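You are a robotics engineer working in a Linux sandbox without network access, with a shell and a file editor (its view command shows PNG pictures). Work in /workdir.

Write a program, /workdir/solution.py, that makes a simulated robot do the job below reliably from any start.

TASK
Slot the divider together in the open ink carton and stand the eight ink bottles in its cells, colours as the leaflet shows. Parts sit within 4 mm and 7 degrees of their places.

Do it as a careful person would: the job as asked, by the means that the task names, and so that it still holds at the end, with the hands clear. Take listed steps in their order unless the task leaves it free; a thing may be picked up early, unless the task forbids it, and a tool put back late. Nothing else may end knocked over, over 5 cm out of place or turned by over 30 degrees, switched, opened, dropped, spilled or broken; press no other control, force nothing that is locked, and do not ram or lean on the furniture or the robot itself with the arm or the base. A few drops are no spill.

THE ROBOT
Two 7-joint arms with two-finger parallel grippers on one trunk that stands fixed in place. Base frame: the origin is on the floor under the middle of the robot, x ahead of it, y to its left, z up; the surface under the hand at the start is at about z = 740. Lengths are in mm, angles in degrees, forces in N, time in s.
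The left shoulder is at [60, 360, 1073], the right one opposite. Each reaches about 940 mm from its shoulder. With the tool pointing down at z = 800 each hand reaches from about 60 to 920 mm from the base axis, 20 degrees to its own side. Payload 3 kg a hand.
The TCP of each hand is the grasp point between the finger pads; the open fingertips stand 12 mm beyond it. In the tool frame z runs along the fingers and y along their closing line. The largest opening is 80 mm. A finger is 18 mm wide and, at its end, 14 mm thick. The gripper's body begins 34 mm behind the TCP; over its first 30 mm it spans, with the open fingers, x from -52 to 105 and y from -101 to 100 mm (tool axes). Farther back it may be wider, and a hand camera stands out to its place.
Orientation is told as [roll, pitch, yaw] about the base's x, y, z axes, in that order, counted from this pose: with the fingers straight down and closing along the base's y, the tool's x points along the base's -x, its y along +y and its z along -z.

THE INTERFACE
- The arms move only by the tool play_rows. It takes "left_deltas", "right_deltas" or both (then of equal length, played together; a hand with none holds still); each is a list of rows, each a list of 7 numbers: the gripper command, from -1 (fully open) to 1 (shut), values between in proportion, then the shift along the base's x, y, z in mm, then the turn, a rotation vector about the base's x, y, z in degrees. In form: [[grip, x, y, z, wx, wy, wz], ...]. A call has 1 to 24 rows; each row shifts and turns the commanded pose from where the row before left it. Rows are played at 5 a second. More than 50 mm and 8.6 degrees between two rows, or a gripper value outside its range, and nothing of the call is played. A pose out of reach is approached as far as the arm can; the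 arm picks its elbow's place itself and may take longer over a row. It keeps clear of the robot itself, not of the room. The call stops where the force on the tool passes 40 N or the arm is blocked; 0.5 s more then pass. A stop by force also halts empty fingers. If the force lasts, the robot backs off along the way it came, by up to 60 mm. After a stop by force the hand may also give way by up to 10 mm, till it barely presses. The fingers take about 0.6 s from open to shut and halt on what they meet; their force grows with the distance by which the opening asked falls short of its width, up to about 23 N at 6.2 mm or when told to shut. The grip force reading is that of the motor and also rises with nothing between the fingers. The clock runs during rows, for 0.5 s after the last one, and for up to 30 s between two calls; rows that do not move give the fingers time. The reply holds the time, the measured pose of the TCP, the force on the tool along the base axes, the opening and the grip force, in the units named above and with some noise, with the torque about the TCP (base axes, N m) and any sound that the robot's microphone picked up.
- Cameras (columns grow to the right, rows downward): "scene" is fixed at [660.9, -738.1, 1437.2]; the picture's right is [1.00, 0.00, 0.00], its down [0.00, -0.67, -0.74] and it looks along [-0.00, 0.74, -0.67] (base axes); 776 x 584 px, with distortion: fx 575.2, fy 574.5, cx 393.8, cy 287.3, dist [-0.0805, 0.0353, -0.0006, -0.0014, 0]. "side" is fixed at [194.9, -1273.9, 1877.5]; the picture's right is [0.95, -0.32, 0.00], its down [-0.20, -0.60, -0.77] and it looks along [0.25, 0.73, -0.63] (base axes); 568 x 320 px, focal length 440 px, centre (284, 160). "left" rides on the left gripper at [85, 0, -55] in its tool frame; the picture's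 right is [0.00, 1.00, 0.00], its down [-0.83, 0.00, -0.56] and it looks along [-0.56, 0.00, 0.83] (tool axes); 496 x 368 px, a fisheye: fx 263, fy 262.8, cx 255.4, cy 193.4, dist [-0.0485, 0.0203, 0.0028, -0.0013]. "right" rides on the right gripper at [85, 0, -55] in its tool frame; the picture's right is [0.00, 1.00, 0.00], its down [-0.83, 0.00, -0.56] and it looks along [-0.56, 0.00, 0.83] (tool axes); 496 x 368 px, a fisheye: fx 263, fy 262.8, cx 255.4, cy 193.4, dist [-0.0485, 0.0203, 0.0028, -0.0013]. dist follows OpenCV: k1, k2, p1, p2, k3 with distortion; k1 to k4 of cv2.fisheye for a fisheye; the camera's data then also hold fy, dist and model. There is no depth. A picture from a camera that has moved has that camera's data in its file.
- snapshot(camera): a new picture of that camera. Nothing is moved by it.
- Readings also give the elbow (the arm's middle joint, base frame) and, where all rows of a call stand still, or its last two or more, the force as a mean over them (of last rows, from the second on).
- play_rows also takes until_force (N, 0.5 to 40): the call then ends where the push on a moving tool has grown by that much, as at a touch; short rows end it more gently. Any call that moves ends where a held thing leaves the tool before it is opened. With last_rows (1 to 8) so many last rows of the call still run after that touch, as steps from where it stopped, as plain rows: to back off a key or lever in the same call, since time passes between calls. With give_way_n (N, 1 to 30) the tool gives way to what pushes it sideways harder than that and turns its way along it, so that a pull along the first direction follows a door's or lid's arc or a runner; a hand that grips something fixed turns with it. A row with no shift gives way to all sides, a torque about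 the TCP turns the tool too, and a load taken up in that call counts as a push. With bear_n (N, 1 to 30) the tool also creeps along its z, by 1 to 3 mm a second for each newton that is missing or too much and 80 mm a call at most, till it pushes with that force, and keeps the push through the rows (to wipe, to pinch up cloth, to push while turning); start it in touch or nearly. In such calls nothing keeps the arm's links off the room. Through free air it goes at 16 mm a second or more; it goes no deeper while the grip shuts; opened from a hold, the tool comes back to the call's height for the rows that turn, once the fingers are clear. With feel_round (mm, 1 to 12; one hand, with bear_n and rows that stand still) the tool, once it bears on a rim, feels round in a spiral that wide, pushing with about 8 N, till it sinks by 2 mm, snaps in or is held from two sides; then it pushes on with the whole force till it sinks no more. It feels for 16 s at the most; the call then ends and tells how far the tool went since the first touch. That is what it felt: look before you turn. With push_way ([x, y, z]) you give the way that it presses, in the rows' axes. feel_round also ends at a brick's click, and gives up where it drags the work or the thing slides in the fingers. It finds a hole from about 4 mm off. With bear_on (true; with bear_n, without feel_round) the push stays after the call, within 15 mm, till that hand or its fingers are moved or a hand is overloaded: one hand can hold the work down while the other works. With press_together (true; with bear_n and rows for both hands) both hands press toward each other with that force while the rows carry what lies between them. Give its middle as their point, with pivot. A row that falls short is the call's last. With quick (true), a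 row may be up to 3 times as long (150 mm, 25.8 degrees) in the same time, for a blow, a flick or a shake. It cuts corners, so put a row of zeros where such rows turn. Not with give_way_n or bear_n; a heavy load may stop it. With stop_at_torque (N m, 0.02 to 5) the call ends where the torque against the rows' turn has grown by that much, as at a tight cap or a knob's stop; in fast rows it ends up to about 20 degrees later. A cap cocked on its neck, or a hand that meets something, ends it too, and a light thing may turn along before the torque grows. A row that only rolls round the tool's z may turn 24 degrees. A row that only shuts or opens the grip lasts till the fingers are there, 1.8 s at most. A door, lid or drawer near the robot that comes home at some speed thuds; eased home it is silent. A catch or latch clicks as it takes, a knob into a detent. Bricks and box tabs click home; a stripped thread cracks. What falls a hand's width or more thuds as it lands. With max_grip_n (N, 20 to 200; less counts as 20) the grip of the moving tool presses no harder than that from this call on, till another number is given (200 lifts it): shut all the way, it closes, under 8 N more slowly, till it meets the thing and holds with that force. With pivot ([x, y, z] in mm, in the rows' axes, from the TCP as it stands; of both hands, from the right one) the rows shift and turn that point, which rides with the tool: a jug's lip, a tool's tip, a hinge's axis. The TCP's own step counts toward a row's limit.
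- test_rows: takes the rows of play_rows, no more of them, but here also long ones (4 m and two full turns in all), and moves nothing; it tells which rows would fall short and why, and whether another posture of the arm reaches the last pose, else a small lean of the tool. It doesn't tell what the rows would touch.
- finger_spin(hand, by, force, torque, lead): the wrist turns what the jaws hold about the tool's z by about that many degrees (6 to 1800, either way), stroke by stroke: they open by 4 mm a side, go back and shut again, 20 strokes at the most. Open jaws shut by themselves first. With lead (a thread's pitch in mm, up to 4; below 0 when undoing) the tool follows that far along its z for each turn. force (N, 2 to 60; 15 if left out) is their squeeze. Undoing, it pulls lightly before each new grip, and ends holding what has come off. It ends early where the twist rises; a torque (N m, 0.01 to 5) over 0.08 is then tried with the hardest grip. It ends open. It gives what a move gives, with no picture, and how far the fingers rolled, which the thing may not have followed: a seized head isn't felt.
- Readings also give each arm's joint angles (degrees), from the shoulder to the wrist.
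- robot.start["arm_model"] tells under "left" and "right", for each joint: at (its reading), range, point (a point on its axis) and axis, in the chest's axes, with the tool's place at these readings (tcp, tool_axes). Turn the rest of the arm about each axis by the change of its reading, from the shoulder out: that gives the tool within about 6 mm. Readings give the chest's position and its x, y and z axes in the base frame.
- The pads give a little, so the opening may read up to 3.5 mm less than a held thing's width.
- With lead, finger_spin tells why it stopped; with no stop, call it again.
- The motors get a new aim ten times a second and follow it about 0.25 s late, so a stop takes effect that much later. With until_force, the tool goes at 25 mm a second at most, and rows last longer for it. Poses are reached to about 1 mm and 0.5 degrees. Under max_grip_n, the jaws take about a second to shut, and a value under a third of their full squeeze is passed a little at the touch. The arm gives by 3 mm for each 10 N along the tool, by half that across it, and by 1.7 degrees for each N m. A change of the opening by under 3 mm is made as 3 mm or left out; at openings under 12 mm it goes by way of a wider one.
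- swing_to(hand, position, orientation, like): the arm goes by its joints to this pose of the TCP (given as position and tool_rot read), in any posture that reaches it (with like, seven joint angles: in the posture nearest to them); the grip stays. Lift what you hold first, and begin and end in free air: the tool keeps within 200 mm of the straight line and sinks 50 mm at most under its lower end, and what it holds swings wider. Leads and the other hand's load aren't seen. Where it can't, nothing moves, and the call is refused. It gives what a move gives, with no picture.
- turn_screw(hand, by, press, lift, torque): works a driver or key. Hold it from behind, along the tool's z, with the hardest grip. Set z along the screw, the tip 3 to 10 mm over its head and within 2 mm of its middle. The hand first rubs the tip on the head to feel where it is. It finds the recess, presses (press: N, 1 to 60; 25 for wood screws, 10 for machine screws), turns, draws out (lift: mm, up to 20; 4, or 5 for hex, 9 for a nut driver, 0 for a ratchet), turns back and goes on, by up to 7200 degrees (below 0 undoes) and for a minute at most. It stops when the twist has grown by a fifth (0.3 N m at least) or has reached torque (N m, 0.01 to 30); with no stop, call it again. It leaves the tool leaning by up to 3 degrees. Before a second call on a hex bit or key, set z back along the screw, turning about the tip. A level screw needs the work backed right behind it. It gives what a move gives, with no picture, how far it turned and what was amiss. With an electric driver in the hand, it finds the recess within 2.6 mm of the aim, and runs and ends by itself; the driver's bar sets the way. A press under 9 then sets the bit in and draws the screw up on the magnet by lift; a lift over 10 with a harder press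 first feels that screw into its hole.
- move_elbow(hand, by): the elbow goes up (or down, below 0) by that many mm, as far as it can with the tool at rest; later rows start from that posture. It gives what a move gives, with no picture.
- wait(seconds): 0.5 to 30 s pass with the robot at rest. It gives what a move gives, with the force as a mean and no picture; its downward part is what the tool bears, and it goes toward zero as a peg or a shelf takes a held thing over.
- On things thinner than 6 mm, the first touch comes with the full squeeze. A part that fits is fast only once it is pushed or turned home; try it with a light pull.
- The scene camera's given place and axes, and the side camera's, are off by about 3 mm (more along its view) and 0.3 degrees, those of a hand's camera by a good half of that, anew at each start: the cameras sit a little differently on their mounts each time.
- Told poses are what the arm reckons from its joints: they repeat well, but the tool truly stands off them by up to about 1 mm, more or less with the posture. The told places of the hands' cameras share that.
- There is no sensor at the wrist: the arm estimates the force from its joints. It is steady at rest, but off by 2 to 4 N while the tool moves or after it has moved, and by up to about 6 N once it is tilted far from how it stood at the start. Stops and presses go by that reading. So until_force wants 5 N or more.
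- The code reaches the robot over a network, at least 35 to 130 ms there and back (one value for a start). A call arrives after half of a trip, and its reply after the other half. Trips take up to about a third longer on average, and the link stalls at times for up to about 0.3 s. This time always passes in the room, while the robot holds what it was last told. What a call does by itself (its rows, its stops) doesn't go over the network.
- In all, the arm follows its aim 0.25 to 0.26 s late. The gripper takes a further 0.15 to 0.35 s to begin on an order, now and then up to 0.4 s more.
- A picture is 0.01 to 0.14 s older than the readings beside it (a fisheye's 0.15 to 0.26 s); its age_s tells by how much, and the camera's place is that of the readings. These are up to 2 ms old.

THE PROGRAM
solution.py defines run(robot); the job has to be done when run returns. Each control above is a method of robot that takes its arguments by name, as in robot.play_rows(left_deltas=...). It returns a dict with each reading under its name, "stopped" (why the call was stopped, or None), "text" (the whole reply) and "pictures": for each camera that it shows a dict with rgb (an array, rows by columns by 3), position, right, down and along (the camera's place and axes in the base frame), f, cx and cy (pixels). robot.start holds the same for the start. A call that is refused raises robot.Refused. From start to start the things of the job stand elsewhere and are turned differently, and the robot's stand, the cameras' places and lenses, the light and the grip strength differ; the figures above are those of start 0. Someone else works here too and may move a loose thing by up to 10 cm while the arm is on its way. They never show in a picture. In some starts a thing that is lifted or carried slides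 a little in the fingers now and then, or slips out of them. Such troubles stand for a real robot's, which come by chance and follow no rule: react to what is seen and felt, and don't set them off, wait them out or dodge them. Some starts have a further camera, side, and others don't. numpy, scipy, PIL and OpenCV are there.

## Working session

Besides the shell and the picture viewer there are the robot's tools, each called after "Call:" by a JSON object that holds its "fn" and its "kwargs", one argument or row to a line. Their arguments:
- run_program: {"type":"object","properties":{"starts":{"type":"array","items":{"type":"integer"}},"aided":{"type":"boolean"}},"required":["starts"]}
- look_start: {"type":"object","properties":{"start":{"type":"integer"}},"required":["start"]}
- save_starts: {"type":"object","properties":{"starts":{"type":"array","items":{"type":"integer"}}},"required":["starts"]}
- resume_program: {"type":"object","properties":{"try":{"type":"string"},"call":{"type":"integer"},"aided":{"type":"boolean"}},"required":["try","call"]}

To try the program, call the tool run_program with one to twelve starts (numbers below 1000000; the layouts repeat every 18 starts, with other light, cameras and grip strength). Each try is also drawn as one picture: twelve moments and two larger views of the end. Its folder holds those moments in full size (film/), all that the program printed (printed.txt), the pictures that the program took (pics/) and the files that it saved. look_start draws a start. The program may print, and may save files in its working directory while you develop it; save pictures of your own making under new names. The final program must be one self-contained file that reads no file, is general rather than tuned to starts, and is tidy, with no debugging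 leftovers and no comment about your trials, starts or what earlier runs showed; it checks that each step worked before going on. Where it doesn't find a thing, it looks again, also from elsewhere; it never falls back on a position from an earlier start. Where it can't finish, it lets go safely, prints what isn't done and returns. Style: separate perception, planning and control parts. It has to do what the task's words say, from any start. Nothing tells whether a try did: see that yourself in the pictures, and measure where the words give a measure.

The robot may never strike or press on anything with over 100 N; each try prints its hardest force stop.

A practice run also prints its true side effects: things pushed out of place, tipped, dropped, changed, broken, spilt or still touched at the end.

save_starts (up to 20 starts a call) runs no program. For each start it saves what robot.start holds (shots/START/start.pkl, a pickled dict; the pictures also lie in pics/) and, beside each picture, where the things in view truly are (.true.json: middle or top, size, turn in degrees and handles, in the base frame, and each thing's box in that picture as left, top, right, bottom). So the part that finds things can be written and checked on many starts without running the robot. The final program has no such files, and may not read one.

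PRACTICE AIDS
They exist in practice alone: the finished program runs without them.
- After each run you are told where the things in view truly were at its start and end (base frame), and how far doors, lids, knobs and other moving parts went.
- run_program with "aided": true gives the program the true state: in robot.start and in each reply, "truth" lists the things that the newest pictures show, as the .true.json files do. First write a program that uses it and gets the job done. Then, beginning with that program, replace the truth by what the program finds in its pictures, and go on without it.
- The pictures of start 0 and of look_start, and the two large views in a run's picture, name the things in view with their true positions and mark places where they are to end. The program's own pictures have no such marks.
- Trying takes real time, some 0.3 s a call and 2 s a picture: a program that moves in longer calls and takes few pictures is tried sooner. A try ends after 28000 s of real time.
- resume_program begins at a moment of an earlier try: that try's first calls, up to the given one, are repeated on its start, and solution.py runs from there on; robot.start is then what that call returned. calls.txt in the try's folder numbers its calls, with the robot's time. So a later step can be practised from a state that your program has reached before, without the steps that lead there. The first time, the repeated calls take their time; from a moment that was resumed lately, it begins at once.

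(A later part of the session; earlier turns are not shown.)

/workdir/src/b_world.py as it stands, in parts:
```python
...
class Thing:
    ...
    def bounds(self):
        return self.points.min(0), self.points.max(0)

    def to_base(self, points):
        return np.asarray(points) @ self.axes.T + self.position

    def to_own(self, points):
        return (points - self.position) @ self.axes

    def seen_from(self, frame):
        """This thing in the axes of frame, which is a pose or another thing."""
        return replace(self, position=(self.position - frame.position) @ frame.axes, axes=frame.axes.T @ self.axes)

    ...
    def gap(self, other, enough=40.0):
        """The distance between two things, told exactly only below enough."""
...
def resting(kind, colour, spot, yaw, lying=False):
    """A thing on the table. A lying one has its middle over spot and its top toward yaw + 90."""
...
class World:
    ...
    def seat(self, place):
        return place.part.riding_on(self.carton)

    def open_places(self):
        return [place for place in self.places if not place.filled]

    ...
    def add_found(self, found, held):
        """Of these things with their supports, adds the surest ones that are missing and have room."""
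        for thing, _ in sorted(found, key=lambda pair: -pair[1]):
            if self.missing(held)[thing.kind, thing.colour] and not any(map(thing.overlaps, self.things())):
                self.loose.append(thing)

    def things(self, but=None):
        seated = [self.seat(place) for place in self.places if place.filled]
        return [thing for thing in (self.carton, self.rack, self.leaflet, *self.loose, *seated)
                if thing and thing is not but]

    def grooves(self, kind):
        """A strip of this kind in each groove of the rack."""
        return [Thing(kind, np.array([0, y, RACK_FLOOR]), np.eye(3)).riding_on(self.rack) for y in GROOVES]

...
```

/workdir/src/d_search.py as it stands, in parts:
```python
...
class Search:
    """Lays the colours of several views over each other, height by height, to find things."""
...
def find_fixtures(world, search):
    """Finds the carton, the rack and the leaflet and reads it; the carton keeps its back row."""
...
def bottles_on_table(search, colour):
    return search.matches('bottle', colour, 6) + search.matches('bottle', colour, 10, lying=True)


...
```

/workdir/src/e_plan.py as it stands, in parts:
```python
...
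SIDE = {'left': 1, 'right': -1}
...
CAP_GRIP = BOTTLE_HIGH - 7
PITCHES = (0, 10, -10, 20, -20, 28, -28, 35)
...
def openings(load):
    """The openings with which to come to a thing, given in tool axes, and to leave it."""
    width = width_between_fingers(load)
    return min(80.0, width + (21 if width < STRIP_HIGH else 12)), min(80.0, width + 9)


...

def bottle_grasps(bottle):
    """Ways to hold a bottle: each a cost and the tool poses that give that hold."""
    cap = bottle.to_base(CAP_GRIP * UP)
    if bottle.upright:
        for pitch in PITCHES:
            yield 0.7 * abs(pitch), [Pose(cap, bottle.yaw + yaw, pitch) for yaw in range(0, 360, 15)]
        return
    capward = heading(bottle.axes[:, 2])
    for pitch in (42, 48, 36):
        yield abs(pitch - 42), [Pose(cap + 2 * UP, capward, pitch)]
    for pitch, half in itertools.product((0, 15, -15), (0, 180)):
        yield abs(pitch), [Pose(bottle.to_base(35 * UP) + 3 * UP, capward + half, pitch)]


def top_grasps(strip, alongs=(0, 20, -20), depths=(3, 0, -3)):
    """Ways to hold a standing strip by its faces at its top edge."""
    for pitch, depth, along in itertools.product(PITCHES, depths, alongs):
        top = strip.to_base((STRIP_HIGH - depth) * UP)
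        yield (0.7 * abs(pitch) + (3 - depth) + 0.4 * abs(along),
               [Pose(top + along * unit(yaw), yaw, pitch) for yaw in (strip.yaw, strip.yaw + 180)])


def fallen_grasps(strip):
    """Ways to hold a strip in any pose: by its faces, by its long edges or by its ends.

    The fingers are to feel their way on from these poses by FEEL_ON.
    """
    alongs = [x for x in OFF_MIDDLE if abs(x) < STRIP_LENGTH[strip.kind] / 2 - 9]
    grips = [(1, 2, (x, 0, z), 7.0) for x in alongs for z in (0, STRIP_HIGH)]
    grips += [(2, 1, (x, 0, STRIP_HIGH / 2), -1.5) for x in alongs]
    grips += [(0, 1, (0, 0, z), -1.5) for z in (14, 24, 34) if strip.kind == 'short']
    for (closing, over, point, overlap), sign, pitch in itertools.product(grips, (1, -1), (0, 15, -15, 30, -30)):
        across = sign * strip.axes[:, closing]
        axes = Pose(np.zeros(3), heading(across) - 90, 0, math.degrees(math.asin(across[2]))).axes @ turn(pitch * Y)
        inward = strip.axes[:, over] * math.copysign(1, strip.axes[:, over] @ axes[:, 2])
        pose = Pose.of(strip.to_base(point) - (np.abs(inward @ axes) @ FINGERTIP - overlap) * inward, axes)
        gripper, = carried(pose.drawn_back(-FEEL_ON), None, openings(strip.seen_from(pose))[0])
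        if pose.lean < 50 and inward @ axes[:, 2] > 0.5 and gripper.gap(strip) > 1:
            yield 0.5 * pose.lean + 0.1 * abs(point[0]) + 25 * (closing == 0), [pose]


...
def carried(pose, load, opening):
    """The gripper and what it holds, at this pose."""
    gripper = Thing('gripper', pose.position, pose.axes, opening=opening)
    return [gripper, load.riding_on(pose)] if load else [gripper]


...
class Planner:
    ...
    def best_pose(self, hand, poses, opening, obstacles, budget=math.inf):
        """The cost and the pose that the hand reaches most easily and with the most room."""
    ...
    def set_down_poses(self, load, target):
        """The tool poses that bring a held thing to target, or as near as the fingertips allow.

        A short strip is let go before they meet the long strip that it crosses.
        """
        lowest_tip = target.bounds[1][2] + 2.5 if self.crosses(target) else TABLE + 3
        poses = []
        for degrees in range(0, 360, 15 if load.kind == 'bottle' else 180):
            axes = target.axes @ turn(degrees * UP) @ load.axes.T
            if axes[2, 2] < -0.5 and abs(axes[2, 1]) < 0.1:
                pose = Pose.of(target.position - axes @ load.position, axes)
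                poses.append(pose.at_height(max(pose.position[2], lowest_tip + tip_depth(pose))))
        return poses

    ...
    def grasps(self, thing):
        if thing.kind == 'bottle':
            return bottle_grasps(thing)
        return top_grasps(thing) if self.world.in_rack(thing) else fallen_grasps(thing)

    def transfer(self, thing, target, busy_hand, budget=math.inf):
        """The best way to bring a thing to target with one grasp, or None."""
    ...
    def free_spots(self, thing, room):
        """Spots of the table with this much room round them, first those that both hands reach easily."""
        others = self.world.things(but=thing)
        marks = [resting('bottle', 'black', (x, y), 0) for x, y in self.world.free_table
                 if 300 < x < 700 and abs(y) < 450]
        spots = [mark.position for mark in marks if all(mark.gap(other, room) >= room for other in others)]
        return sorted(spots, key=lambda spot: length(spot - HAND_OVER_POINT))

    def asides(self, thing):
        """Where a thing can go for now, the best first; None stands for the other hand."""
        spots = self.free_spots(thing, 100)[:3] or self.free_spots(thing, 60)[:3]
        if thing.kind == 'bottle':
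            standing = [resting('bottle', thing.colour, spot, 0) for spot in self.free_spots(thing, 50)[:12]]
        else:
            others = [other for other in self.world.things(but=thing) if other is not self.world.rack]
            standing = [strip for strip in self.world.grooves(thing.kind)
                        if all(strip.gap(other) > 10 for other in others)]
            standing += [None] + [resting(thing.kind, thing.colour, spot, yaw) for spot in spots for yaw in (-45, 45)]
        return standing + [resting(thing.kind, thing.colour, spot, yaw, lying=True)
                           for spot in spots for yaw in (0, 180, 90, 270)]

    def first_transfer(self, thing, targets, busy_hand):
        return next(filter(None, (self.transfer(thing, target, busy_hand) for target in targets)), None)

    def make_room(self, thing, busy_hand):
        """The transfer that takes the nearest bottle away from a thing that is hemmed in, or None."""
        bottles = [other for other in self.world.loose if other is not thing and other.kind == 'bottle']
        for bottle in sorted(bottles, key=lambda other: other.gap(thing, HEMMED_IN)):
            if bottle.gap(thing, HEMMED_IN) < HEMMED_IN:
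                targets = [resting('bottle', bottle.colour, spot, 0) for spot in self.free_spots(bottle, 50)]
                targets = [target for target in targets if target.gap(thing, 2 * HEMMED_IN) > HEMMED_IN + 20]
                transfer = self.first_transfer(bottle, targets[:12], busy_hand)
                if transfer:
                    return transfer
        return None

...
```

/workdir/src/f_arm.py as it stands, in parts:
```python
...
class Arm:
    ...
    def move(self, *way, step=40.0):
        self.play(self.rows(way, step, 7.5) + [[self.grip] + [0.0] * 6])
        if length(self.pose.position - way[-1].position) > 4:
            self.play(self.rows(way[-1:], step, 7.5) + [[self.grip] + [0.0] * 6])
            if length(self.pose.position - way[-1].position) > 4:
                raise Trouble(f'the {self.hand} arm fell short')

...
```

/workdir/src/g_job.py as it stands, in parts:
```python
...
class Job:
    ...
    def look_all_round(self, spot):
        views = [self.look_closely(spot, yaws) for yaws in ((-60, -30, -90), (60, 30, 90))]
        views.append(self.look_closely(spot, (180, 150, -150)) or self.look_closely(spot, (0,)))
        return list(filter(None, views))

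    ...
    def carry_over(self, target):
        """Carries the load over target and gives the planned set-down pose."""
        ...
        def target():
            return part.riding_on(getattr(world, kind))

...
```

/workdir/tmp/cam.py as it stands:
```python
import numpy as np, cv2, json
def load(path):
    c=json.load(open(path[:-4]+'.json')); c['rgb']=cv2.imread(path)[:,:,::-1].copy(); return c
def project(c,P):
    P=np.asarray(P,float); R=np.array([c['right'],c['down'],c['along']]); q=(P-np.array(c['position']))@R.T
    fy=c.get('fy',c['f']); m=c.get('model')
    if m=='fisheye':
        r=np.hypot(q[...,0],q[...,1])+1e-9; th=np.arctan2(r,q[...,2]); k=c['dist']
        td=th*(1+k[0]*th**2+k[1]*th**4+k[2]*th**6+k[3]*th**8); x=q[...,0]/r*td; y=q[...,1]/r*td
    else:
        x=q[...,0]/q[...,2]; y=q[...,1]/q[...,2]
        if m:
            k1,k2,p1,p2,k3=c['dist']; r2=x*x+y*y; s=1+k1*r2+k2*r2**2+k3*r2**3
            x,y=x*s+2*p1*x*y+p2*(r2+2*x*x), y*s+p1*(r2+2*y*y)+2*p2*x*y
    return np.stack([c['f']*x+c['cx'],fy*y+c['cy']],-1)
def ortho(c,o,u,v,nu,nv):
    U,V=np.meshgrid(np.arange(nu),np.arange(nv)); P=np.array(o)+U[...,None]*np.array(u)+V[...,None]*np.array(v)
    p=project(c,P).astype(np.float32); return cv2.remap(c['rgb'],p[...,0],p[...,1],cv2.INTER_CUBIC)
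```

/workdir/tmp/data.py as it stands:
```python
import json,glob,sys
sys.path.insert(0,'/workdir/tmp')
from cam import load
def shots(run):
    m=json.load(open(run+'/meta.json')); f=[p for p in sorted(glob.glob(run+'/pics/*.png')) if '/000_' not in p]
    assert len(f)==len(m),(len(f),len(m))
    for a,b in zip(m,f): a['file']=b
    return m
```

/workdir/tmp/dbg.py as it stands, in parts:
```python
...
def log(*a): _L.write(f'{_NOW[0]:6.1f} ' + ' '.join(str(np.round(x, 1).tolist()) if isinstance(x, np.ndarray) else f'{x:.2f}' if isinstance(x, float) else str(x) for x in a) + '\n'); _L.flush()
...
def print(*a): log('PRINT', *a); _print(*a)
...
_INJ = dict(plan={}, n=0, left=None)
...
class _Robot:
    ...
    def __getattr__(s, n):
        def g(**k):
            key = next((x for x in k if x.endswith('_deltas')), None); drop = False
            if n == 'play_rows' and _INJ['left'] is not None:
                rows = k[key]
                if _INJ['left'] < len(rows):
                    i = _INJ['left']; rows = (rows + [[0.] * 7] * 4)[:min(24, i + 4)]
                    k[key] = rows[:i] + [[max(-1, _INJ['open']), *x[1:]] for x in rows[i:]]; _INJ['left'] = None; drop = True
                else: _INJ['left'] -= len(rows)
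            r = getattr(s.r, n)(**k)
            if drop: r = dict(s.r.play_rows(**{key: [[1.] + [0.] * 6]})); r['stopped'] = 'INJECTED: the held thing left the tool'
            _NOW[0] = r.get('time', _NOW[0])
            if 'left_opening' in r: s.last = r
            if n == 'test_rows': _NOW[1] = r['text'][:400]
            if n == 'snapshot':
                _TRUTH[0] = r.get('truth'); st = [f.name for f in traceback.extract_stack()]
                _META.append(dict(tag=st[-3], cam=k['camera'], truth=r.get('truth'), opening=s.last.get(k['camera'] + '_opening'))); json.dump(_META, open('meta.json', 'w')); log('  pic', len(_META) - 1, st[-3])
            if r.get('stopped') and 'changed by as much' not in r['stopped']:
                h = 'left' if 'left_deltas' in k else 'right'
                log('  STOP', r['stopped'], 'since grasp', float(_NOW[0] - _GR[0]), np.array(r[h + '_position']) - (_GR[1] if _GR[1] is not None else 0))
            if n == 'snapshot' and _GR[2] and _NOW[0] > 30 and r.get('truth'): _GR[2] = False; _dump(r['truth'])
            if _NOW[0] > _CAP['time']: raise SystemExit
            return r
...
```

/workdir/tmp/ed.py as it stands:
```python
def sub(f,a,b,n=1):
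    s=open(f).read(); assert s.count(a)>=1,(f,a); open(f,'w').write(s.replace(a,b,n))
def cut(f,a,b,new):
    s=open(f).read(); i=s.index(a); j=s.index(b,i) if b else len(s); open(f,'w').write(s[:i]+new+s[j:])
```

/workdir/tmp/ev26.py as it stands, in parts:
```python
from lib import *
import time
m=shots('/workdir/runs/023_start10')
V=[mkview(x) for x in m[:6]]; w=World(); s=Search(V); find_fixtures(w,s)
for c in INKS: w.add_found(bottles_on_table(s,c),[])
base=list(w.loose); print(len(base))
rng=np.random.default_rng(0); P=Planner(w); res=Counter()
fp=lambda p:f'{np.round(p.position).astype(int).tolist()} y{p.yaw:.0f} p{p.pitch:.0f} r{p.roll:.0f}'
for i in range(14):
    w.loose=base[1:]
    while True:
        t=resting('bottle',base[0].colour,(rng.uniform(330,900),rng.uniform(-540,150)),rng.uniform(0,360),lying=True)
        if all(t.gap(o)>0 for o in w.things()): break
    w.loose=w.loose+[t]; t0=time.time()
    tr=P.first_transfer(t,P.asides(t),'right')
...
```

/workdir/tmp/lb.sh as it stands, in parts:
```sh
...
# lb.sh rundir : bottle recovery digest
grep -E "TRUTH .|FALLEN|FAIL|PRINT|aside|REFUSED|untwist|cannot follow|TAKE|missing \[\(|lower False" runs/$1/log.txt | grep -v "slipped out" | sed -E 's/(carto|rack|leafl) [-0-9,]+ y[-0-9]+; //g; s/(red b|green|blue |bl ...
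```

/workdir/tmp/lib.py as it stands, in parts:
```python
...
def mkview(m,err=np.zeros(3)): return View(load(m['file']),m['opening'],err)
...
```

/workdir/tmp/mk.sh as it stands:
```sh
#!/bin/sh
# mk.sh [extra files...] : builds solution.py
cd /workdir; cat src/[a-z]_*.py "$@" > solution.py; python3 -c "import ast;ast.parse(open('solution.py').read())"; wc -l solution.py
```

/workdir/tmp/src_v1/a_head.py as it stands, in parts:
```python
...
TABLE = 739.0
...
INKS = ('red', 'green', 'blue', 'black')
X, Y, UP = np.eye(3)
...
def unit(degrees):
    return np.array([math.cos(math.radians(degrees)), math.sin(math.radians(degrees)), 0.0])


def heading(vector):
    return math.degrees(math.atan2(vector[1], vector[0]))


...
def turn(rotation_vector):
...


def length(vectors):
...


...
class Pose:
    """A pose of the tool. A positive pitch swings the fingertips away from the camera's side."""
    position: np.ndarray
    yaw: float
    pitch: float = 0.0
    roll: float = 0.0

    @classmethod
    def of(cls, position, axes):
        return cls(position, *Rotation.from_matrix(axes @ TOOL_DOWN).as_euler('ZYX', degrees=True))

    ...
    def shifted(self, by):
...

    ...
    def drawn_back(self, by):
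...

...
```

```bash
cd /workdir; PYTHONPATH=tmp python3 - <<'E'
from ed import *
sub('src/a_head.py',"A positive pitch swings the fingertips away from the camera's side.","With a positive pitch its camera is higher and looks more steeply down.")
f='src/e_plan.py'
cut(f,"def bottle_grasps(","def top_grasps(",'''def closing_along(direction, pitch):
    """Tool axes with this closing line, turned about it by pitch from pointing down as far as may be."""
    roll = math.degrees(math.asin(direction[2]))
    return Pose(np.zeros(3), heading(direction) - 90, 0, roll).axes @ turn(pitch * Y)


def bottle_grasps(bottle):
    """Ways to hold a bottle: each a cost and the tool poses that give that hold."""
    if bottle.axes[2, 2] > 0.995:
        for pitch in PITCHES:
            yield 0.7 * abs(pitch), [Pose(bottle.to_base(CAP_GRIP * UP), bottle.yaw + yaw, pitch)
                                     for yaw in range(0, 360, 15)]
        return
    level = unit(heading(bottle.axes[:, 2]) + 90)
    for along, sign, roll, pitch in itertools.product((CAP_GRIP, 35, 20, 50), (1, -1), (0, 20, -20),
                                                      (0, 15, -15, 30, -30, 42, 48)):
        across = turn(roll * bottle.axes[:, 2]) @ (sign * level)
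        pose = Pose.of(bottle.to_base(along * UP), closing_along(across, pitch))
        lowest = carried(pose, None, openings(bottle.seen_from(pose))[0])[0].bounds[0][2]
        back = max(2.0, (TABLE + 5 - lowest) / -pose.axes[2, 2])
        if back < 9:
            yield 0.3 * abs(pitch) + 0.5 * abs(roll) + 0.1 * abs(along - 35), [pose.drawn_back(back)]


''')
sub(f,"""        across = sign * strip.axes[:, closing]
        axes = Pose(np.zeros(3), heading(across) - 90, 0, math.degrees(math.asin(across[2]))).axes @ turn(pitch * Y)
""","""        axes = closing_along(sign * strip.axes[:, closing], pitch)
""")
cut(f,"    def asides(","    def first_transfer(",'''    def asides(self, thing):
        """Where a thing can go for now, the best first; None stands for the other hand.

        It is laid down only where it can be taken with a better hold.
        """
        spots = (self.free_spots(thing, 100) or self.free_spots(thing, 60))[:16:2]
        if thing.kind == 'bottle':
            standing = [resting('bottle', thing.colour, spot, 0) for spot in self.free_spots(thing, 50)[:12:2]]
        else:
            others = [other for other in self.world.things(but=thing) if other is not self.world.rack]
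            standing = [strip for strip in self.world.grooves(thing.kind)
                        if all(strip.gap(other) > 10 for other in others)] + [None]
            standing += [resting(thing.kind, thing.colour, spot, yaw) for spot in spots[:3] for yaw in (-45, 45)]
        yield from standing
        for spot, yaw in itertools.product(spots, (0, 180, 90, 45, 135)):
            lying = resting(thing.kind, thing.colour, spot, yaw, lying=True)
            if self.first_transfer(lying, standing[:4], None):
                yield lying

''')
E
cd tmp; sed -i 's/range(14)/range(24)/' ev26.py; python3 ev26.py
```

```text
8
[ 693. -354.  756.] 105 gap 40 0.2s ('right', '[695, -360, 758] y-75 p-30 r0', 'stand', '[446, 9, 775] y165 p60 r0')
[339.  21. 756.] 59 gap 40 0.4s ('right', '[344, 29, 758] y59 p48 r0', 'stand', '[446, 7, 791] y15 p-42 r0')
[676. -37. 756.] -74 gap 20 14.9s None
[ 819. -517.  756.] -7 gap 40 0.9s ('right', '[796, -514, 758] y-7 p0 r0', 'lay', '[384, -15, 758] y90 p0 r0')
[430.  56. 756.] -75 gap 40 21.4s None
[ 501. -248.  756.] 100 gap 14 1.1s ('right', '[505, -271, 758] y100 p0 r0', 'lay', '[384, -15, 758] y90 p0 r0')
[401. -77. 756.] -37 gap 34 1.7s ('right', '[394, -72, 758] y-37 p0 r0', 'lay', '[384, 0, 758] y90 p0 r0')
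[ 681. -275.  756.] 89 gap 40 0.3s ('right', '[681, -282, 758] y-91 p-30 r0', 'stand', '[446, 9, 775] y150 p60 r-0')
[ 722. -272.  756.] 139 gap 40 1.7s ('right', '[717, -267, 758] y139 p0 r0', 'lay', '[384, 15, 758] y90 p0 r0')
[ 741. -178.  756.] -158 gap 11 1.3s ('right', '[708, -191, 758] y202 p0 r0', 'lay', '[384, 44, 758] y90 p0 r0')
[ 534. -146.  756.] -154 gap 26 18.5s None
[ 669. -307.  756.] -129 gap 40 0.2s ('right', '[673, -302, 758] y51 p-30 r0', 'stand', '[446, 9, 775] y150 p60 r-0')
[ 837. -383.  756.] -46 gap 40 14.1s None
[378.  35. 756.] 13 gap 40 0.6s ('right', '[414, 43, 758] y13 p30 r0', 'stand', '[446, 7, 819] y30 p-60 r0')
[466.  65. 756.] 111 gap 23 18.0s None
[ 522. -436.  756.] -108 gap 40 0.3s ('right', '[510, -472, 758] y-108 p30 r0', 'stand', '[446, 7, 819] y30 p-60 r-0')
[ 784. -381.  756.] 109 gap 40 0.3s ('right', '[772, -346, 758] y109 p30 r0', 'stand', '[446, 7, 819] y30 p-60 r0')
[ 561. -403.  756.] 123 gap 40 0.3s ('right', '[541, -372, 758] y123 p30 r0', 'stand', '[446, 7, 819] y30 p-60 r-0')
[ 661. -334.  756.] -28 gap 40 1.3s ('right', '[654, -330, 758] y-28 p0 r0', 'lay', '[384, 0, 758] y90 p0 r0')
[ 390. -106.  756.] 64 gap 40 1.2s ('right', '[387, -113, 758] y64 p0 r0', 'lay', '[384, 0, 758] y90 p0 r0')
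[ 572. -112.  756.] 88 gap 16 15.0s None
[ 614. -175.  756.] 13 gap 22 16.4s None
[566. -33. 756.] -14 gap 16 18.2s None
[ 861. -461.  756.] -8 gap 40 2.5s ('right', '[837, -457, 758] y-8 p-30 r-0', 'lay', '[352, -16, 758] y90 p-30 r0')
```

```bash
cd /workdir; PYTHONPATH=tmp python3 - <<'E'
from ed import *
f='src/e_plan.py'
cut(f,"    level = unit(heading(bottle","def top_grasps(",'''    level = unit(heading(bottle.axes[:, 2]) + 90)
    grips = [(CAP_GRIP, 42), (CAP_GRIP, 48), *itertools.product((35, 20, 50, CAP_GRIP), (0, 15, -15, 30, -30))]
    for (along, pitch), sign, (roll, back) in itertools.product(grips, (1, -1), ((0, 3), (0, 7), (12, 7), (-12, 7))):
        across = turn(roll * bottle.axes[:, 2]) @ (sign * level)
        pose = Pose.of(bottle.to_base(along * UP), closing_along(across, pitch)).drawn_back(back)
        if carried(pose, None, openings(bottle.seen_from(pose))[0])[0].bounds[0][2] > TABLE + 4:
            yield 0.3 * abs(pitch) + 0.3 * abs(roll) + back + 0.1 * abs(along - 35), [pose]


''')
sub(f,"axes[2, 2] < -0.5 and abs(axes[2, 1]) < 0.1","axes[2, 2] < -0.6 and abs(axes[2, 1]) < 0.15")
cut(f,"    def first_transfer(","    def make_room(",'''    def can_grasp(self, thing):
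        obstacles = self.world.things(but=thing)
        return any(self.best_pose(hand, poses, openings(thing.seen_from(poses[0]))[0], obstacles)[1]
                   for _, poses in self.grasps(thing) for hand in SIDE)

    def first_transfer(self, thing, targets, busy_hand):
        transfers = (self.transfer(thing, target, busy_hand) for target in targets)
        return next(filter(None, transfers), None) if self.can_grasp(thing) else None

''')
E
cd tmp; cat > ev26.py <<'E'
from lib import *
import time
fp=lambda p:f'{np.round(p.position).astype(int).tolist()} y{p.yaw:.0f} p{p.pitch:.0f} r{p.roll:.0f}'
res=Counter(); T=[]
for st in sys.argv[1:]:
    m=shots(f'/workdir/runs/023_start{st}')
    V=[mkview(x) for x in m[:6]]; w=World(); s=Search(V); find_fixtures(w,s)
    for c in INKS: w.add_found(bottles_on_table(s,c),[])
    base=list(w.loose)
    rng=np.random.default_rng(0); P=Planner(w)
    for i in range(30):
        k=rng.integers(8); w.loose=[b for j,b in enumerate(base) if j!=k and rng.random()<.6]
        while True:
            u=rng.uniform(0,1)**2; c=base[k].position*(1-u)+w.carton.position*u+rng.normal(0,45,3)
            t=resting('bottle',base[k].colour,c,rng.uniform(0,360),lying=True)
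            if all(t.gap(o)>0 for o in w.things()) and length(t.middle-w.carton.middle)>50: break
        w.loose=w.loose+[t]; t0=time.time()
        tr=P.first_transfer(t,P.asides(t),'right'); T.append(time.time()-t0)
        if tr: res['stand' if tr.target.upright else 'lay']+=1; continue
        w.loose=[t]; tr=P.first_transfer(t,P.asides(t),'right')
        res['room' if tr else 'none']+=1
        if not tr: print(st,np.round(t.middle),round(heading(t.axes[:,2])),[(o.kind,round(t.gap(o,99))) for o in w.things(t) if t.gap(o,99)<99],P.can_grasp(t))
print(res,np.mean(T),max(T))
E
python3 ev26.py 0 3 7 & python3 ev26.py 10 14 17; wait
```

```text
10 [ 835. -193.  756.] 109 [('leaflet', 63)] False
10 [ 893. -251.  756.] 144 [] False
10 [616. 134. 756.] 136 [('carton', 14), ('leaflet', 70)] False
10 [ 823. -225.  756.] 75 [('leaflet', 95)] False
14 [ 961. -334.  756.] -48 [('leaflet', 47)] False
17 [562. -37. 756.] -28 [('carton', 0)] False
17 [ 594. -120.  756.] 159 [('carton', 15)] False
Counter({'lay': 61, 'stand': 17, 'none': 7, 'room': 5}) 0.8731980138354831 2.1578121185302734
3 [633. -78. 756.] 47 [('carton', 2)] False
3 [682. -10. 756.] -86 [('carton', 19)] False
Counter({'lay': 64, 'stand': 24, 'none': 2}) 0.9516156991322835 3.7376749515533447
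```

```bash
cd /workdir
PYTHONPATH=tmp python3 - <<'E'
from ed import *
sub('tmp/dbg.py',"""            if n == 'play_rows' and _INJ['left'] is not None:
                rows = k[key]
""","""            if n == 'play_rows' and _INJ.get('near') and s.last[key[:-7] + '_opening'] < 40:
                at = np.array(s.last[key[:-7] + '_position']) + np.cumsum(np.array(k[key])[:, 1:4], 0)
                hit = np.flatnonzero(length((at - _INJ['near'][0])[:, :2]) < _INJ['near'][1])
                if len(hit): _INJ['left'] = max(0, int(hit[0]) - _INJ['near'][2]); _INJ['near'] = None
            if n == 'play_rows' and _INJ['left'] is not None:
                rows = k[key]
""")
E
cat > tmp/x7.py <<'E'

def _setup(robot):
    _CAP['time'] = 1000; _CAP['strips'] = 0
    rng = np.random.default_rng(int(abs(robot.start['left_position'][0] * 100 + robot.start['right_position'][1] * 7)))
    first = int(rng.integers(0, 6)); drops = [0]
    old = Job.fill
    def fill(self, place):
        w = self.world
        if place.part.kind != 'bottle' or sum(p.filled for p in w.places[4:]) < first: return old(self, place)
        _INJ['near'] = (w.seat(place).position, rng.uniform(15, 110), 2)
        try: self.carry_over(w.seat(place))
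        except Trouble: pass
        self.robot.wait(seconds=2); n = len(_META)
        self.arm.grip = -1.0; self.arm.move(self.arm.pose.shifted(60 * UP))
        self.look_all_round(w.carton.position)
        _META[-1]['drop'] = (place.part.colour, n); json.dump(_META, open('meta.json', 'w'))
        for t in _TRUTH[0]:
            if place.part.colour in t['name']: log('DROP', t['name'][:5], w.carton.to_own(np.array(t['centre'])), t['tilt'])
        w.places.remove(place); drops[0] += 1
        if drops[0] >= 4 or not w.open_places(): raise SystemExit
    Job.fill = fill
E
tmp/mk.sh tmp/dbg.py tmp/x7.py
```

```text
1965 solution.py
```

Call:
{"fn": "run_program", "kwargs": {
  "starts": [1,2,4,5,8,11,16],
  "aided": true
}}

```text
start 1: the program ran to its end; ended at 380 s after 290 calls; force stops 0; side effects: none; picture: runs/024_start1/film.png
truly, at the start (base frame, mm): open ink carton middle [473.0, -111.0, 767.0], turned 48.0 degrees; long divider strip middle [763.0, 183.0, 772.0], turned -51.0 degrees; short divider strip middle [646.0, 89.0, 772.0], turned -51.0 degrees; short divider strip middle [685.0, 120.0, 772.0], turned -51.0 degrees; short divider strip middle [724.0, 152.0, 772.0], turned -51.0 degrees; black stencil ink bottle middle [769.0, -101.0, 783.0], turned -67.0 degrees; black stencil ink bottle middle [689.0, -394.0, 783.0], turned -158.0 degrees; blue stencil ink bottle middle [638.0, -245.0, 783.0], turned -8.0 degrees; blue stencil ink bottle middle [745.0, -183.0, 783.0], turned 90.0 degrees; red stencil ink bottle middle [650.0, -31.0, 783.0], turned -136.0 degrees; red stencil ink bottle middle [625.0, -105.0, 783.0], turned -161.0 degrees; green stencil ink bottle middle [622.0, -399.0, 783.0], turned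 -37.0 degrees; green stencil ink bottle middle [671.0, -178.0, 783.0], turned 25.0 degrees; strip rack middle [705.0, 136.0, 751.0], turned -51.0 degrees; ink pack leaflet middle [963.0, -143.0, 873.0], turned -92.0 degrees
truly, at the end (base frame, mm): open ink carton middle [472.0, -114.0, 767.0], turned 47.0 degrees; long divider strip middle [473.0, -114.0, 768.0], turned -133.0 degrees; short divider strip middle [473.0, -114.0, 768.0], turned -43.0 degrees; short divider strip middle [500.0, -84.0, 768.0], turned -46.0 degrees; short divider strip middle [445.0, -143.0, 768.0], turned -42.0 degrees; black stencil ink bottle middle [360.0, -4.0, 757.0], turned -126.0 degrees; black stencil ink bottle middle [517.0, -157.0, 757.0], turned 142.0 degrees; blue stencil ink bottle middle [583.0, -171.0, 783.0], turned -30.0 degrees; blue stencil ink bottle middle [639.0, -170.0, 783.0], turned 98.0 degrees; red stencil ink bottle middle [501.0, -113.0, 787.0], turned -134.0 degrees; red stencil ink bottle middle [625.0, -105.0, 783.0], turned -161.0 degrees; green stencil ink bottle middle [622.0, -399.0, 783.0], turned -37.0 degrees; green stencil ink bottle middle [527.0, -83.0, 787.0], turned 43.0 degrees; strip rack middle [704.0, 136.0, 751.0], turned -51.0 degrees
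harness time cap

start 2: the program ran to its end; ended at 464 s after 332 calls; force stops 0; side effects: none; picture: runs/024_start2/film.png
truly, at the start (base frame, mm): open ink carton middle [569.0, 203.0, 767.0], turned -133.0 degrees; long divider strip middle [753.0, 369.0, 772.0], turned -106.0 degrees; short divider strip middle [610.0, 412.0, 772.0], turned -106.0 degrees; short divider strip middle [658.0, 398.0, 772.0], turned -106.0 degrees; short divider strip middle [705.0, 383.0, 772.0], turned -106.0 degrees; black stencil ink bottle middle [812.0, -256.0, 783.0], turned -149.0 degrees; black stencil ink bottle middle [682.0, -180.0, 783.0], turned 154.0 degrees; blue stencil ink bottle middle [593.0, 39.0, 783.0], turned 63.0 degrees; blue stencil ink bottle middle [710.0, 19.0, 783.0], turned -139.0 degrees; red stencil ink bottle middle [654.0, -94.0, 783.0], turned -176.0 degrees; red stencil ink bottle middle [707.0, 187.0, 783.0], turned -83.0 degrees; green stencil ink bottle middle [571.0, -291.0, 783.0], turned -67.0 degrees; green stencil ink bottle middle [723.0, -244.0, 783.0], turned 103.0 degrees; strip rack middle [682.0, 390.0, 751.0], turned -106.0 degrees; ink pack leaflet middle [921.0, 83.0, 873.0], turned -86.0 degrees
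truly, at the end (base frame, mm): open ink carton middle [567.0, 203.0, 767.0], turned -133.0 degrees; long divider strip middle [567.0, 204.0, 768.0], turned -133.0 degrees; short divider strip middle [567.0, 203.0, 768.0], turned 137.0 degrees; short divider strip middle [595.0, 233.0, 768.0], turned 140.0 degrees; short divider strip middle [540.0, 175.0, 768.0], turned 137.0 degrees; black stencil ink bottle middle [656.0, 67.0, 757.0], turned 31.0 degrees; black stencil ink bottle middle [542.0, 146.0, 787.0], turned -175.0 degrees; blue stencil ink bottle middle [593.0, 261.0, 787.0], turned 50.0 degrees; blue stencil ink bottle middle [568.0, 175.0, 787.0], turned -122.0 degrees; red stencil ink bottle middle [597.0, 204.0, 787.0], turned -160.0 degrees; red stencil ink bottle middle [782.0, 180.0, 757.0], turned -149.0 degrees; green stencil ink bottle middle [550.0, 45.0, 783.0], turned 27.0 degrees; green stencil ink bottle middle [623.0, 233.0, 787.0], turned 135.0 degrees; strip rack middle [681.0, 391.0, 751.0], turned -107.0 degrees; ink pack leaflet middle [921.0, 83.0, 873.0], turned -86.0 degrees
harness time cap

start 4: the program ran to its end; ended at 644 s after 440 calls; force stops 0; side effects: none; picture: runs/024_start4/film.png
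truly, at the start (base frame, mm): open ink carton middle [719.0, 61.0, 767.0], turned 86.0 degrees; long divider strip middle [599.0, 218.0, 772.0], turned -93.0 degrees; short divider strip middle [450.0, 225.0, 772.0], turned -93.0 degrees; short divider strip middle [499.0, 222.0, 772.0], turned -93.0 degrees; short divider strip middle [549.0, 220.0, 772.0], turned -93.0 degrees; black stencil ink bottle middle [478.0, -72.0, 783.0], turned 38.0 degrees; black stencil ink bottle middle [625.0, -147.0, 783.0], turned -1.0 degrees; blue stencil ink bottle middle [593.0, -270.0, 783.0], turned -79.0 degrees; blue stencil ink bottle middle [802.0, -373.0, 783.0], turned 150.0 degrees; red stencil ink bottle middle [627.0, -44.0, 783.0], turned 3.0 degrees; red stencil ink bottle middle [708.0, -292.0, 783.0], turned -34.0 degrees; green stencil ink bottle middle [538.0, -516.0, 783.0], turned 111.0 degrees; green stencil ink bottle middle [422.0, -255.0, 783.0], turned -80.0 degrees; strip rack middle [524.0, 221.0, 751.0], turned -93.0 degrees; ink pack leaflet middle [908.0, -3.0, 873.0], turned -90.0 degrees
truly, at the end (base frame, mm): open ink carton middle [723.0, 64.0, 767.0], turned 87.0 degrees; long divider strip middle [723.0, 64.0, 768.0], turned -93.0 degrees; short divider strip middle [723.0, 64.0, 768.0], turned -3.0 degrees; short divider strip middle [725.0, 104.0, 768.0], turned -2.0 degrees; short divider strip middle [721.0, 24.0, 768.0], turned -2.0 degrees; black stencil ink bottle middle [615.0, 2.0, 783.0], turned -5.0 degrees; black stencil ink bottle middle [663.0, -34.0, 783.0], turned 18.0 degrees; blue stencil ink bottle middle [612.0, 65.0, 783.0], turned 119.0 degrees; blue stencil ink bottle middle [742.0, 43.0, 787.0], turned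 -138.0 degrees; red stencil ink bottle middle [743.0, 82.0, 787.0], turned -45.0 degrees; red stencil ink bottle middle [708.0, -292.0, 783.0], turned -34.0 degrees; green stencil ink bottle middle [660.0, -99.0, 783.0], turned 129.0 degrees; green stencil ink bottle middle [745.0, 123.0, 787.0], turned -36.0 degrees; ink pack leaflet middle [908.0, -3.0, 873.0], turned -90.0 degrees; strip rack middle [521.0, 221.0, 751.0], turned -93.0 degrees
the left arm was stopped: INJECTED: the held thing left the tool; looking round again
the right arm fell short; looking round again
harness time cap

start 5: the program ran to its end; ended at 376 s after 282 calls; force stops 0; side effects: none; picture: runs/024_start5/film.png
truly, at the start (base frame, mm): open ink carton middle [417.0, -261.0, 767.0], turned 146.0 degrees; long divider strip middle [640.0, 144.0, 772.0], turned -100.0 degrees; short divider strip middle [492.0, 169.0, 772.0], turned -100.0 degrees; short divider strip middle [541.0, 161.0, 772.0], turned -100.0 degrees; short divider strip middle [590.0, 152.0, 772.0], turned -100.0 degrees; black stencil ink bottle middle [658.0, -327.0, 783.0], turned 26.0 degrees; black stencil ink bottle middle [449.0, -89.0, 783.0], turned -53.0 degrees; blue stencil ink bottle middle [695.0, -86.0, 783.0], turned -174.0 degrees; blue stencil ink bottle middle [555.0, -360.0, 783.0], turned -142.0 degrees; red stencil ink bottle middle [629.0, -125.0, 783.0], turned -149.0 degrees; red stencil ink bottle middle [547.0, -447.0, 783.0], turned 26.0 degrees; green stencil ink bottle middle [719.0, -499.0, 783.0], turned -134.0 degrees; green stencil ink bottle middle [534.0, 30.0, 783.0], turned -9.0 degrees; strip rack middle [566.0, 157.0, 751.0], turned -100.0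 degrees
truly, at the end (base frame, mm): open ink carton middle [414.0, -260.0, 767.0], turned 146.0 degrees; long divider strip middle [414.0, -259.0, 768.0], turned -34.0 degrees; short divider strip middle [414.0, -259.0, 768.0], turned -125.0 degrees; short divider strip middle [380.0, -237.0, 768.0], turned -126.0 degrees; short divider strip middle [447.0, -282.0, 768.0], turned -130.0 degrees; black stencil ink bottle middle [628.0, -257.0, 757.0], turned -23.0 degrees; black stencil ink bottle middle [449.0, -89.0, 783.0], turned -53.0 degrees; blue stencil ink bottle middle [494.0, -157.0, 757.0], turned 129.0 degrees; blue stencil ink bottle middle [548.0, -356.0, 783.0], turned -142.0 degrees; red stencil ink bottle middle [629.0, -125.0, 783.0], turned -149.0 degrees; red stencil ink bottle middle [383.0, -430.0, 757.0], turned 150.0 degrees; green stencil ink bottle middle [719.0, -499.0, 783.0], turned -134.0 degrees; green stencil ink bottle middle [375.0, -210.0, 787.0], turned -42.0 degrees
harness time cap

start 8: the program ran to its end; ended at 420 s after 314 calls; force stops 0; side effects: none; picture: runs/024_start8/film.png
truly, at the start (base frame, mm): open ink carton middle [565.0, 44.0, 767.0], turned -113.0 degrees; long divider strip middle [589.0, 236.0, 772.0], turned -85.0 degrees; short divider strip middle [440.0, 224.0, 772.0], turned -85.0 degrees; short divider strip middle [490.0, 228.0, 772.0], turned -85.0 degrees; short divider strip middle [539.0, 232.0, 772.0], turned -85.0 degrees; black stencil ink bottle middle [748.0, -420.0, 783.0], turned -7.0 degrees; black stencil ink bottle middle [483.0, -136.0, 783.0], turned 102.0 degrees; blue stencil ink bottle middle [603.0, -477.0, 783.0], turned 73.0 degrees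; blue stencil ink bottle middle [566.0, -107.0, 783.0], turned 101.0 degrees; red stencil ink bottle middle [643.0, -224.0, 783.0], turned 92.0 degrees; red stencil ink bottle middle [724.0, -351.0, 783.0], turned -70.0 degrees; green stencil ink bottle middle [373.0, -189.0, 783.0], turned -88.0 degrees; green stencil ink bottle middle [583.0, -231.0, 783.0], turned 16.0 degrees; strip rack middle [514.0, 230.0, 751.0], turned -85.0 degrees
truly, at the end (base frame, mm): open ink carton middle [567.0, 46.0, 767.0], turned -112.0 degrees; long divider strip middle [567.0, 46.0, 768.0], turned -113.0 degrees; short divider strip middle [567.0, 46.0, 768.0], turned -23.0 degrees; short divider strip middle [582.0, 83.0, 768.0], turned -22.0 degrees; short divider strip middle [551.0, 9.0, 768.0], turned -23.0 degrees; black stencil ink bottle middle [631.0, -8.0, 778.0], turned 88.0 degrees; black stencil ink bottle middle [561.0, -15.0, 787.0], turned 126.0 degrees; blue stencil ink bottle middle [577.0, 20.0, 787.0], turned 140.0 degrees; blue stencil ink bottle middle [571.0, 110.0, 787.0], turned 49.0 degrees; red stencil ink bottle middle [489.0, -69.0, 757.0], turned 24.0 degrees; red stencil ink bottle middle [593.0, 57.0, 787.0], turned -18.0 degrees; green stencil ink bottle middle [456.0, -77.0, 783.0], turned -114.0 degrees; green stencil ink bottle middle [608.0, 94.0, 787.0], turned 39.0 degrees; strip rack middle [515.0, 230.0, 751.0], turned -85.0 degrees; ink pack leaflet middle [901.0, -39.0, 873.0], turned -93.0 degrees
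harness time cap

start 11: the program ran to its end; ended at 384 s after 277 calls; force stops 0; side effects: none; picture: runs/024_start11/film.png
truly, at the start (base frame, mm): open ink carton middle [696.0, 29.0, 767.0], turned 92.0 degrees; long divider strip middle [822.0, 247.0, 772.0], turned -83.0 degrees; short divider strip middle [673.0, 228.0, 772.0], turned -83.0 degrees; short divider strip middle [723.0, 234.0, 772.0], turned -83.0 degrees; short divider strip middle [773.0, 240.0, 772.0], turned -83.0 degrees; black stencil ink bottle middle [800.0, -246.0, 783.0], turned 38.0 degrees; black stencil ink bottle middle [807.0, -61.0, 783.0], turned 53.0 degrees; blue stencil ink bottle middle [675.0, -329.0, 783.0], turned -160.0 degrees; blue stencil ink bottle middle [846.0, 0.0, 783.0], turned 110.0 degrees; red stencil ink bottle middle [796.0, -162.0, 783.0], turned -74.0 degrees; red stencil ink bottle middle [765.0, -386.0, 783.0], turned -148.0 degrees; green stencil ink bottle middle [883.0, -437.0, 783.0], turned -79.0 degrees; green stencil ink bottle middle [621.0, -446.0, 783.0], turned 20.0 degrees; strip rack middle [748.0, 237.0, 751.0], turned -83.0 degrees
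truly, at the end (base frame, mm): open ink carton middle [699.0, 29.0, 767.0], turned 92.0 degrees; long divider strip middle [699.0, 28.0, 768.0], turned -88.0 degrees; short divider strip middle [698.0, 28.0, 768.0], turned 2.0 degrees; short divider strip middle [697.0, 68.0, 768.0], turned 5.0 degrees; short divider strip middle [700.0, -12.0, 768.0], turned 1.0 degrees; black stencil ink bottle middle [695.0, -91.0, 757.0], turned 73.0 degrees; black stencil ink bottle middle [677.0, 38.0, 808.0], turned 55.0 degrees; blue stencil ink bottle middle [702.0, -129.0, 783.0], turned -114.0 degrees; blue stencil ink bottle middle [817.0, 87.0, 757.0], turned 117.0 degrees; red stencil ink bottle middle [718.0, 49.0, 787.0], turned -13.0 degrees; red stencil ink bottle middle [765.0, -386.0, 783.0], turned -148.0 degrees; green stencil ink bottle middle [883.0, -437.0, 783.0], turned -79.0 degrees; green stencil ink bottle middle [718.0, 89.0, 787.0], turned 66.0 degrees; strip rack middle [744.0, 236.0, 751.0], turned -84.0 degrees; ink pack leaflet middle [1058.0, -28.0, 873.0], turned -92.0 degrees
harness time cap

start 16: the program ran to its end; ended at 410 s after 289 calls; force stops 0; side effects: none; picture: runs/024_start16/film.png
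truly, at the start (base frame, mm): open ink carton middle [528.0, -15.0, 767.0], turned 120.0 degrees; long divider strip middle [640.0, 228.0, 772.0], turned -70.0 degrees; short divider strip middle [499.0, 177.0, 772.0], turned -70.0 degrees; short divider strip middle [546.0, 194.0, 772.0], turned -70.0 degrees; short divider strip middle [593.0, 211.0, 772.0], turned -70.0 degrees; black stencil ink bottle middle [915.0, -260.0, 783.0], turned 101.0 degrees; black stencil ink bottle middle [731.0, -41.0, 783.0], turned -1.0 degrees; blue stencil ink bottle middle [598.0, -254.0, 783.0], turned -34.0 degrees; blue stencil ink bottle middle [865.0, 43.0, 783.0], turned 22.0 degrees; red stencil ink bottle middle [686.0, -207.0, 783.0], turned -157.0 degrees; red stencil ink bottle middle [549.0, -430.0, 783.0], turned -158.0 degrees; green stencil ink bottle middle [772.0, -250.0, 783.0], turned -57.0 degrees; green stencil ink bottle middle [826.0, -352.0, 783.0], turned 32.0 degrees; strip rack middle [570.0, 202.0, 751.0], turned -70.0 degrees
truly, at the end (base frame, mm): open ink carton middle [529.0, -15.0, 767.0], turned 119.0 degrees; long divider strip middle [528.0, -15.0, 768.0], turned -61.0 degrees; short divider strip middle [528.0, -15.0, 768.0], turned 29.0 degrees; short divider strip middle [509.0, 20.0, 768.0], turned 30.0 degrees; short divider strip middle [548.0, -50.0, 768.0], turned 37.0 degrees; black stencil ink bottle middle [561.0, -39.0, 809.0], turned -141.0 degrees; black stencil ink bottle middle [631.0, -50.0, 783.0], turned -7.0 degrees; blue stencil ink bottle middle [576.0, -136.0, 783.0], turned 11.0 degrees; blue stencil ink bottle middle [613.0, 73.0, 757.0], turned 128.0 degrees; red stencil ink bottle middle [536.0, 12.0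, 787.0], turned -67.0 degrees; red stencil ink bottle middle [549.0, -430.0, 783.0], turned -158.0 degrees; green stencil ink bottle middle [772.0, -250.0, 783.0], turned -57.0 degrees; green stencil ink bottle middle [517.0, 46.0, 787.0], turned 77.0 degrees; strip rack middle [569.0, 202.0, 751.0], turned -70.0 degrees
harness time cap
```

```bash
cd /workdir; for s in 1 2 4 5 8 11 16; do echo -n "$s: "; grep DROP runs/024_start$s/log.txt | awk '{$1="";$2="";print}' | tr -d '[],' | awk '{n=NF; x=$(n-3);y=$(n-2);z=$(n-1);t=$n; if (x*x<150*150 && y*y<130*130 && !(z>47&&z<49.5&&t<3)) printf "%s(%.0f,%.0f,%.0f t%d) ",$1,x,y,z,t}'; echo; done; grep -B6 -A3 "fell short" runs/024_start4/log.txt | cut -c1-200; python3 - <<'E'
import json,glob
import numpy as np
w=lambda a:(a+45)%90-45
for r in sorted(glob.glob('/workdir/runs/024_*')+glob.glob('/workdir/runs/012_*')):
    m=json.load(open(r+'/meta.json')); out=[]
    def ya(x):
        c=[t for t in x['truth'] if 'carton' in t['name']]
        if not c: return None
        return [int(w(t['yaw']-c[0]['yaw'])) for t in x['truth'] if 'short' in t['name'] and abs(t['centre'][2]-768)<3]
    first=next((ya(x) for x in m if ya(x) and len(ya(x))==3),None); last=next((ya(x) for x in m[::-1] if ya(x) and len(ya(x))==3),None)
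    print(r[-11:],first,last if '012' in r else '',end=' | ')
E
```

```text
1: black(2,60,17 t90) blue(-31,118,43 t0) black(2,60,17 t90) 
2: green(127,93,44 t0) 
4: black(65,-90,44 t0) blue(4,-109,44 t0) black(67,-102,44 t0) black(100,-52,44 t0) 
5: 
8: black(25,80,39 t51) red(135,-29,18 t90) 
11: black(120,-8,19 t90) black(93,104,45 t0) blue(-55,119,19 t90) black(120,-8,19 t90) black(-10,-23,70 t94) 
16: blue(129,-18,44 t0) black(80,67,44 t0) blue(129,-18,44 t0) blue(-36,116,18 t90) black(37,16,70 t84) black(81,72,44 t0) 
 371.1   pic 49 take
 371.1   track black bottle 0.75 [-0.2, 0.5, 0.0] -0.03 err [-0.6, -1.4, -1.0] tilt 90
 384.0   grasped 22.90
 384.0   aside [512, 40, 739] y0 p0 r0 True
 391.4   pic 50 look_past_load
 391.4   held black bottle 0.73 [1.2, -0.2, 2.8] -1.62 err [-0.0, 1.2, 0.5] tilt 1
 394.1 PRINT the right arm fell short; looking round again
 402.3   pic 51 look_round
 402.3   TRUTH black [447, -230, 1053] y-71 t58
 404.4   pic 52 look_round
/012_start0 [0, 0, 0] [0, 0, 0] | 012_start10 [0, 0, 0] [0, 0, 0] | 012_start12 [1, 0, 5] [1, 0, 5] | 012_start13 None None | 012_start14 [0, 4, 0] [0, 2, 0] | 012_start15 [1, 1, 5] [1, 1, 3] | 012_start16 [0, 0, -1] [0, 0, -1] | 012_start17 [-1, 0, 0] [0, 0, 0] | /012_start3 [-1, 0, 0] [-1, 0, 0] | /012_start5 [0, 0, 0] [-1, 0, 2] | /012_start6 [-1, 0, -1] [0, 0, -1] | /012_start9 [0, 0, 0] [0, 0, 0] | /024_start1 [0, 0, 2]  | 024_start11 [-1, -2, 0]  | 024_start16 [0, 0, 0]  | /024_start2 [0, 0, 0]  | /024_start4 [0, 1, 1]  | /024_start5 [-1, -2, 0]  | /024_start8 [0, 0, 1]  | 
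```

```bash
cd /workdir; awk '$1>=350 && $1<=520' runs/024_start4/log.txt | grep -v " pic \|track carton" | sed -E 's/(carto|rack|leafl) [-0-9,]+ y[-0-9]+; //g; s/(red b|green|blue |black) [-0-9,]+ y[-0-9]+(; |$)//g' | cut -c1-190 | head -20; grep -E " 39[0-4]\.[0-9] s" runs/024_start4/calls.txt
```

```text
 362.1 SURVEY missing [] black 457,-8 y18 FALLEN z756 t90 err [-0.4, -1.9, -1.0] tilt 90; 
 362.1 TAKE black bottle right cost 27 [444, 31, 761] y108 p42 r0 -> [508, 36, 823] y45 p-48 r0
 371.1   track black bottle 0.75 [-0.2, 0.5, 0.0] -0.03 err [-0.6, -1.4, -1.0] tilt 90
 384.0   grasped 22.90
 384.0   aside [512, 40, 739] y0 p0 r0 True
 391.4   held black bottle 0.73 [1.2, -0.2, 2.8] -1.62 err [-0.0, 1.2, 0.5] tilt 1
 394.1 PRINT the right arm fell short; looking round again
 402.3   TRUTH black [447, -230, 1053] y-71 t58
 420.7 SURVEY missing [] 
 428.8   aside [480, 8, 739] y0 p0 r0 True
 434.5   held black bottle 0.70 [0.1, 0.1, -0.1] 0.10 err [0.1, 0.5, 0.1] tilt 1
 440.8   touch 6 [0.2, 0.3, 5.1]
 440.8   lower True [0.2, 0.3, 1.1]
 448.0   TRUTH 
 466.0 SURVEY missing [] 
 466.0 TAKE black bottle left cost 1 [479, 5, 818] y-45 p0 r0 -> [737, 1, 822] y-79 p0 r0
 474.5   track black bottle 0.76 [-0.2, 1.1, 0.0] 0.00 err [-1.3, -1.0, -1.0] tilt 0
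 484.6   grasped 23.60
 490.2   STOP INJECTED: the held thing left the tool since grasp 5.60 [260.5, -5.8, 102.0]
 506.5 DROP black [64.9, -89.8, 44.0] 0
270 391.4 s play_rows
271 391.6 s snapshot
272 393.2 s play_rows
273 394.1 s play_rows
```

```bash
cd /workdir; cat src/[a-z]_*.py > solution.py; cat >> solution.py <<'E'
def run(robot):
    print(robot.start['text'][:700].replace('\n',' | '))
    print(robot.start['right_position'],robot.start['right_tool_rot'],robot.start['right_joint angles'])
E
```

```text
(no output)
```

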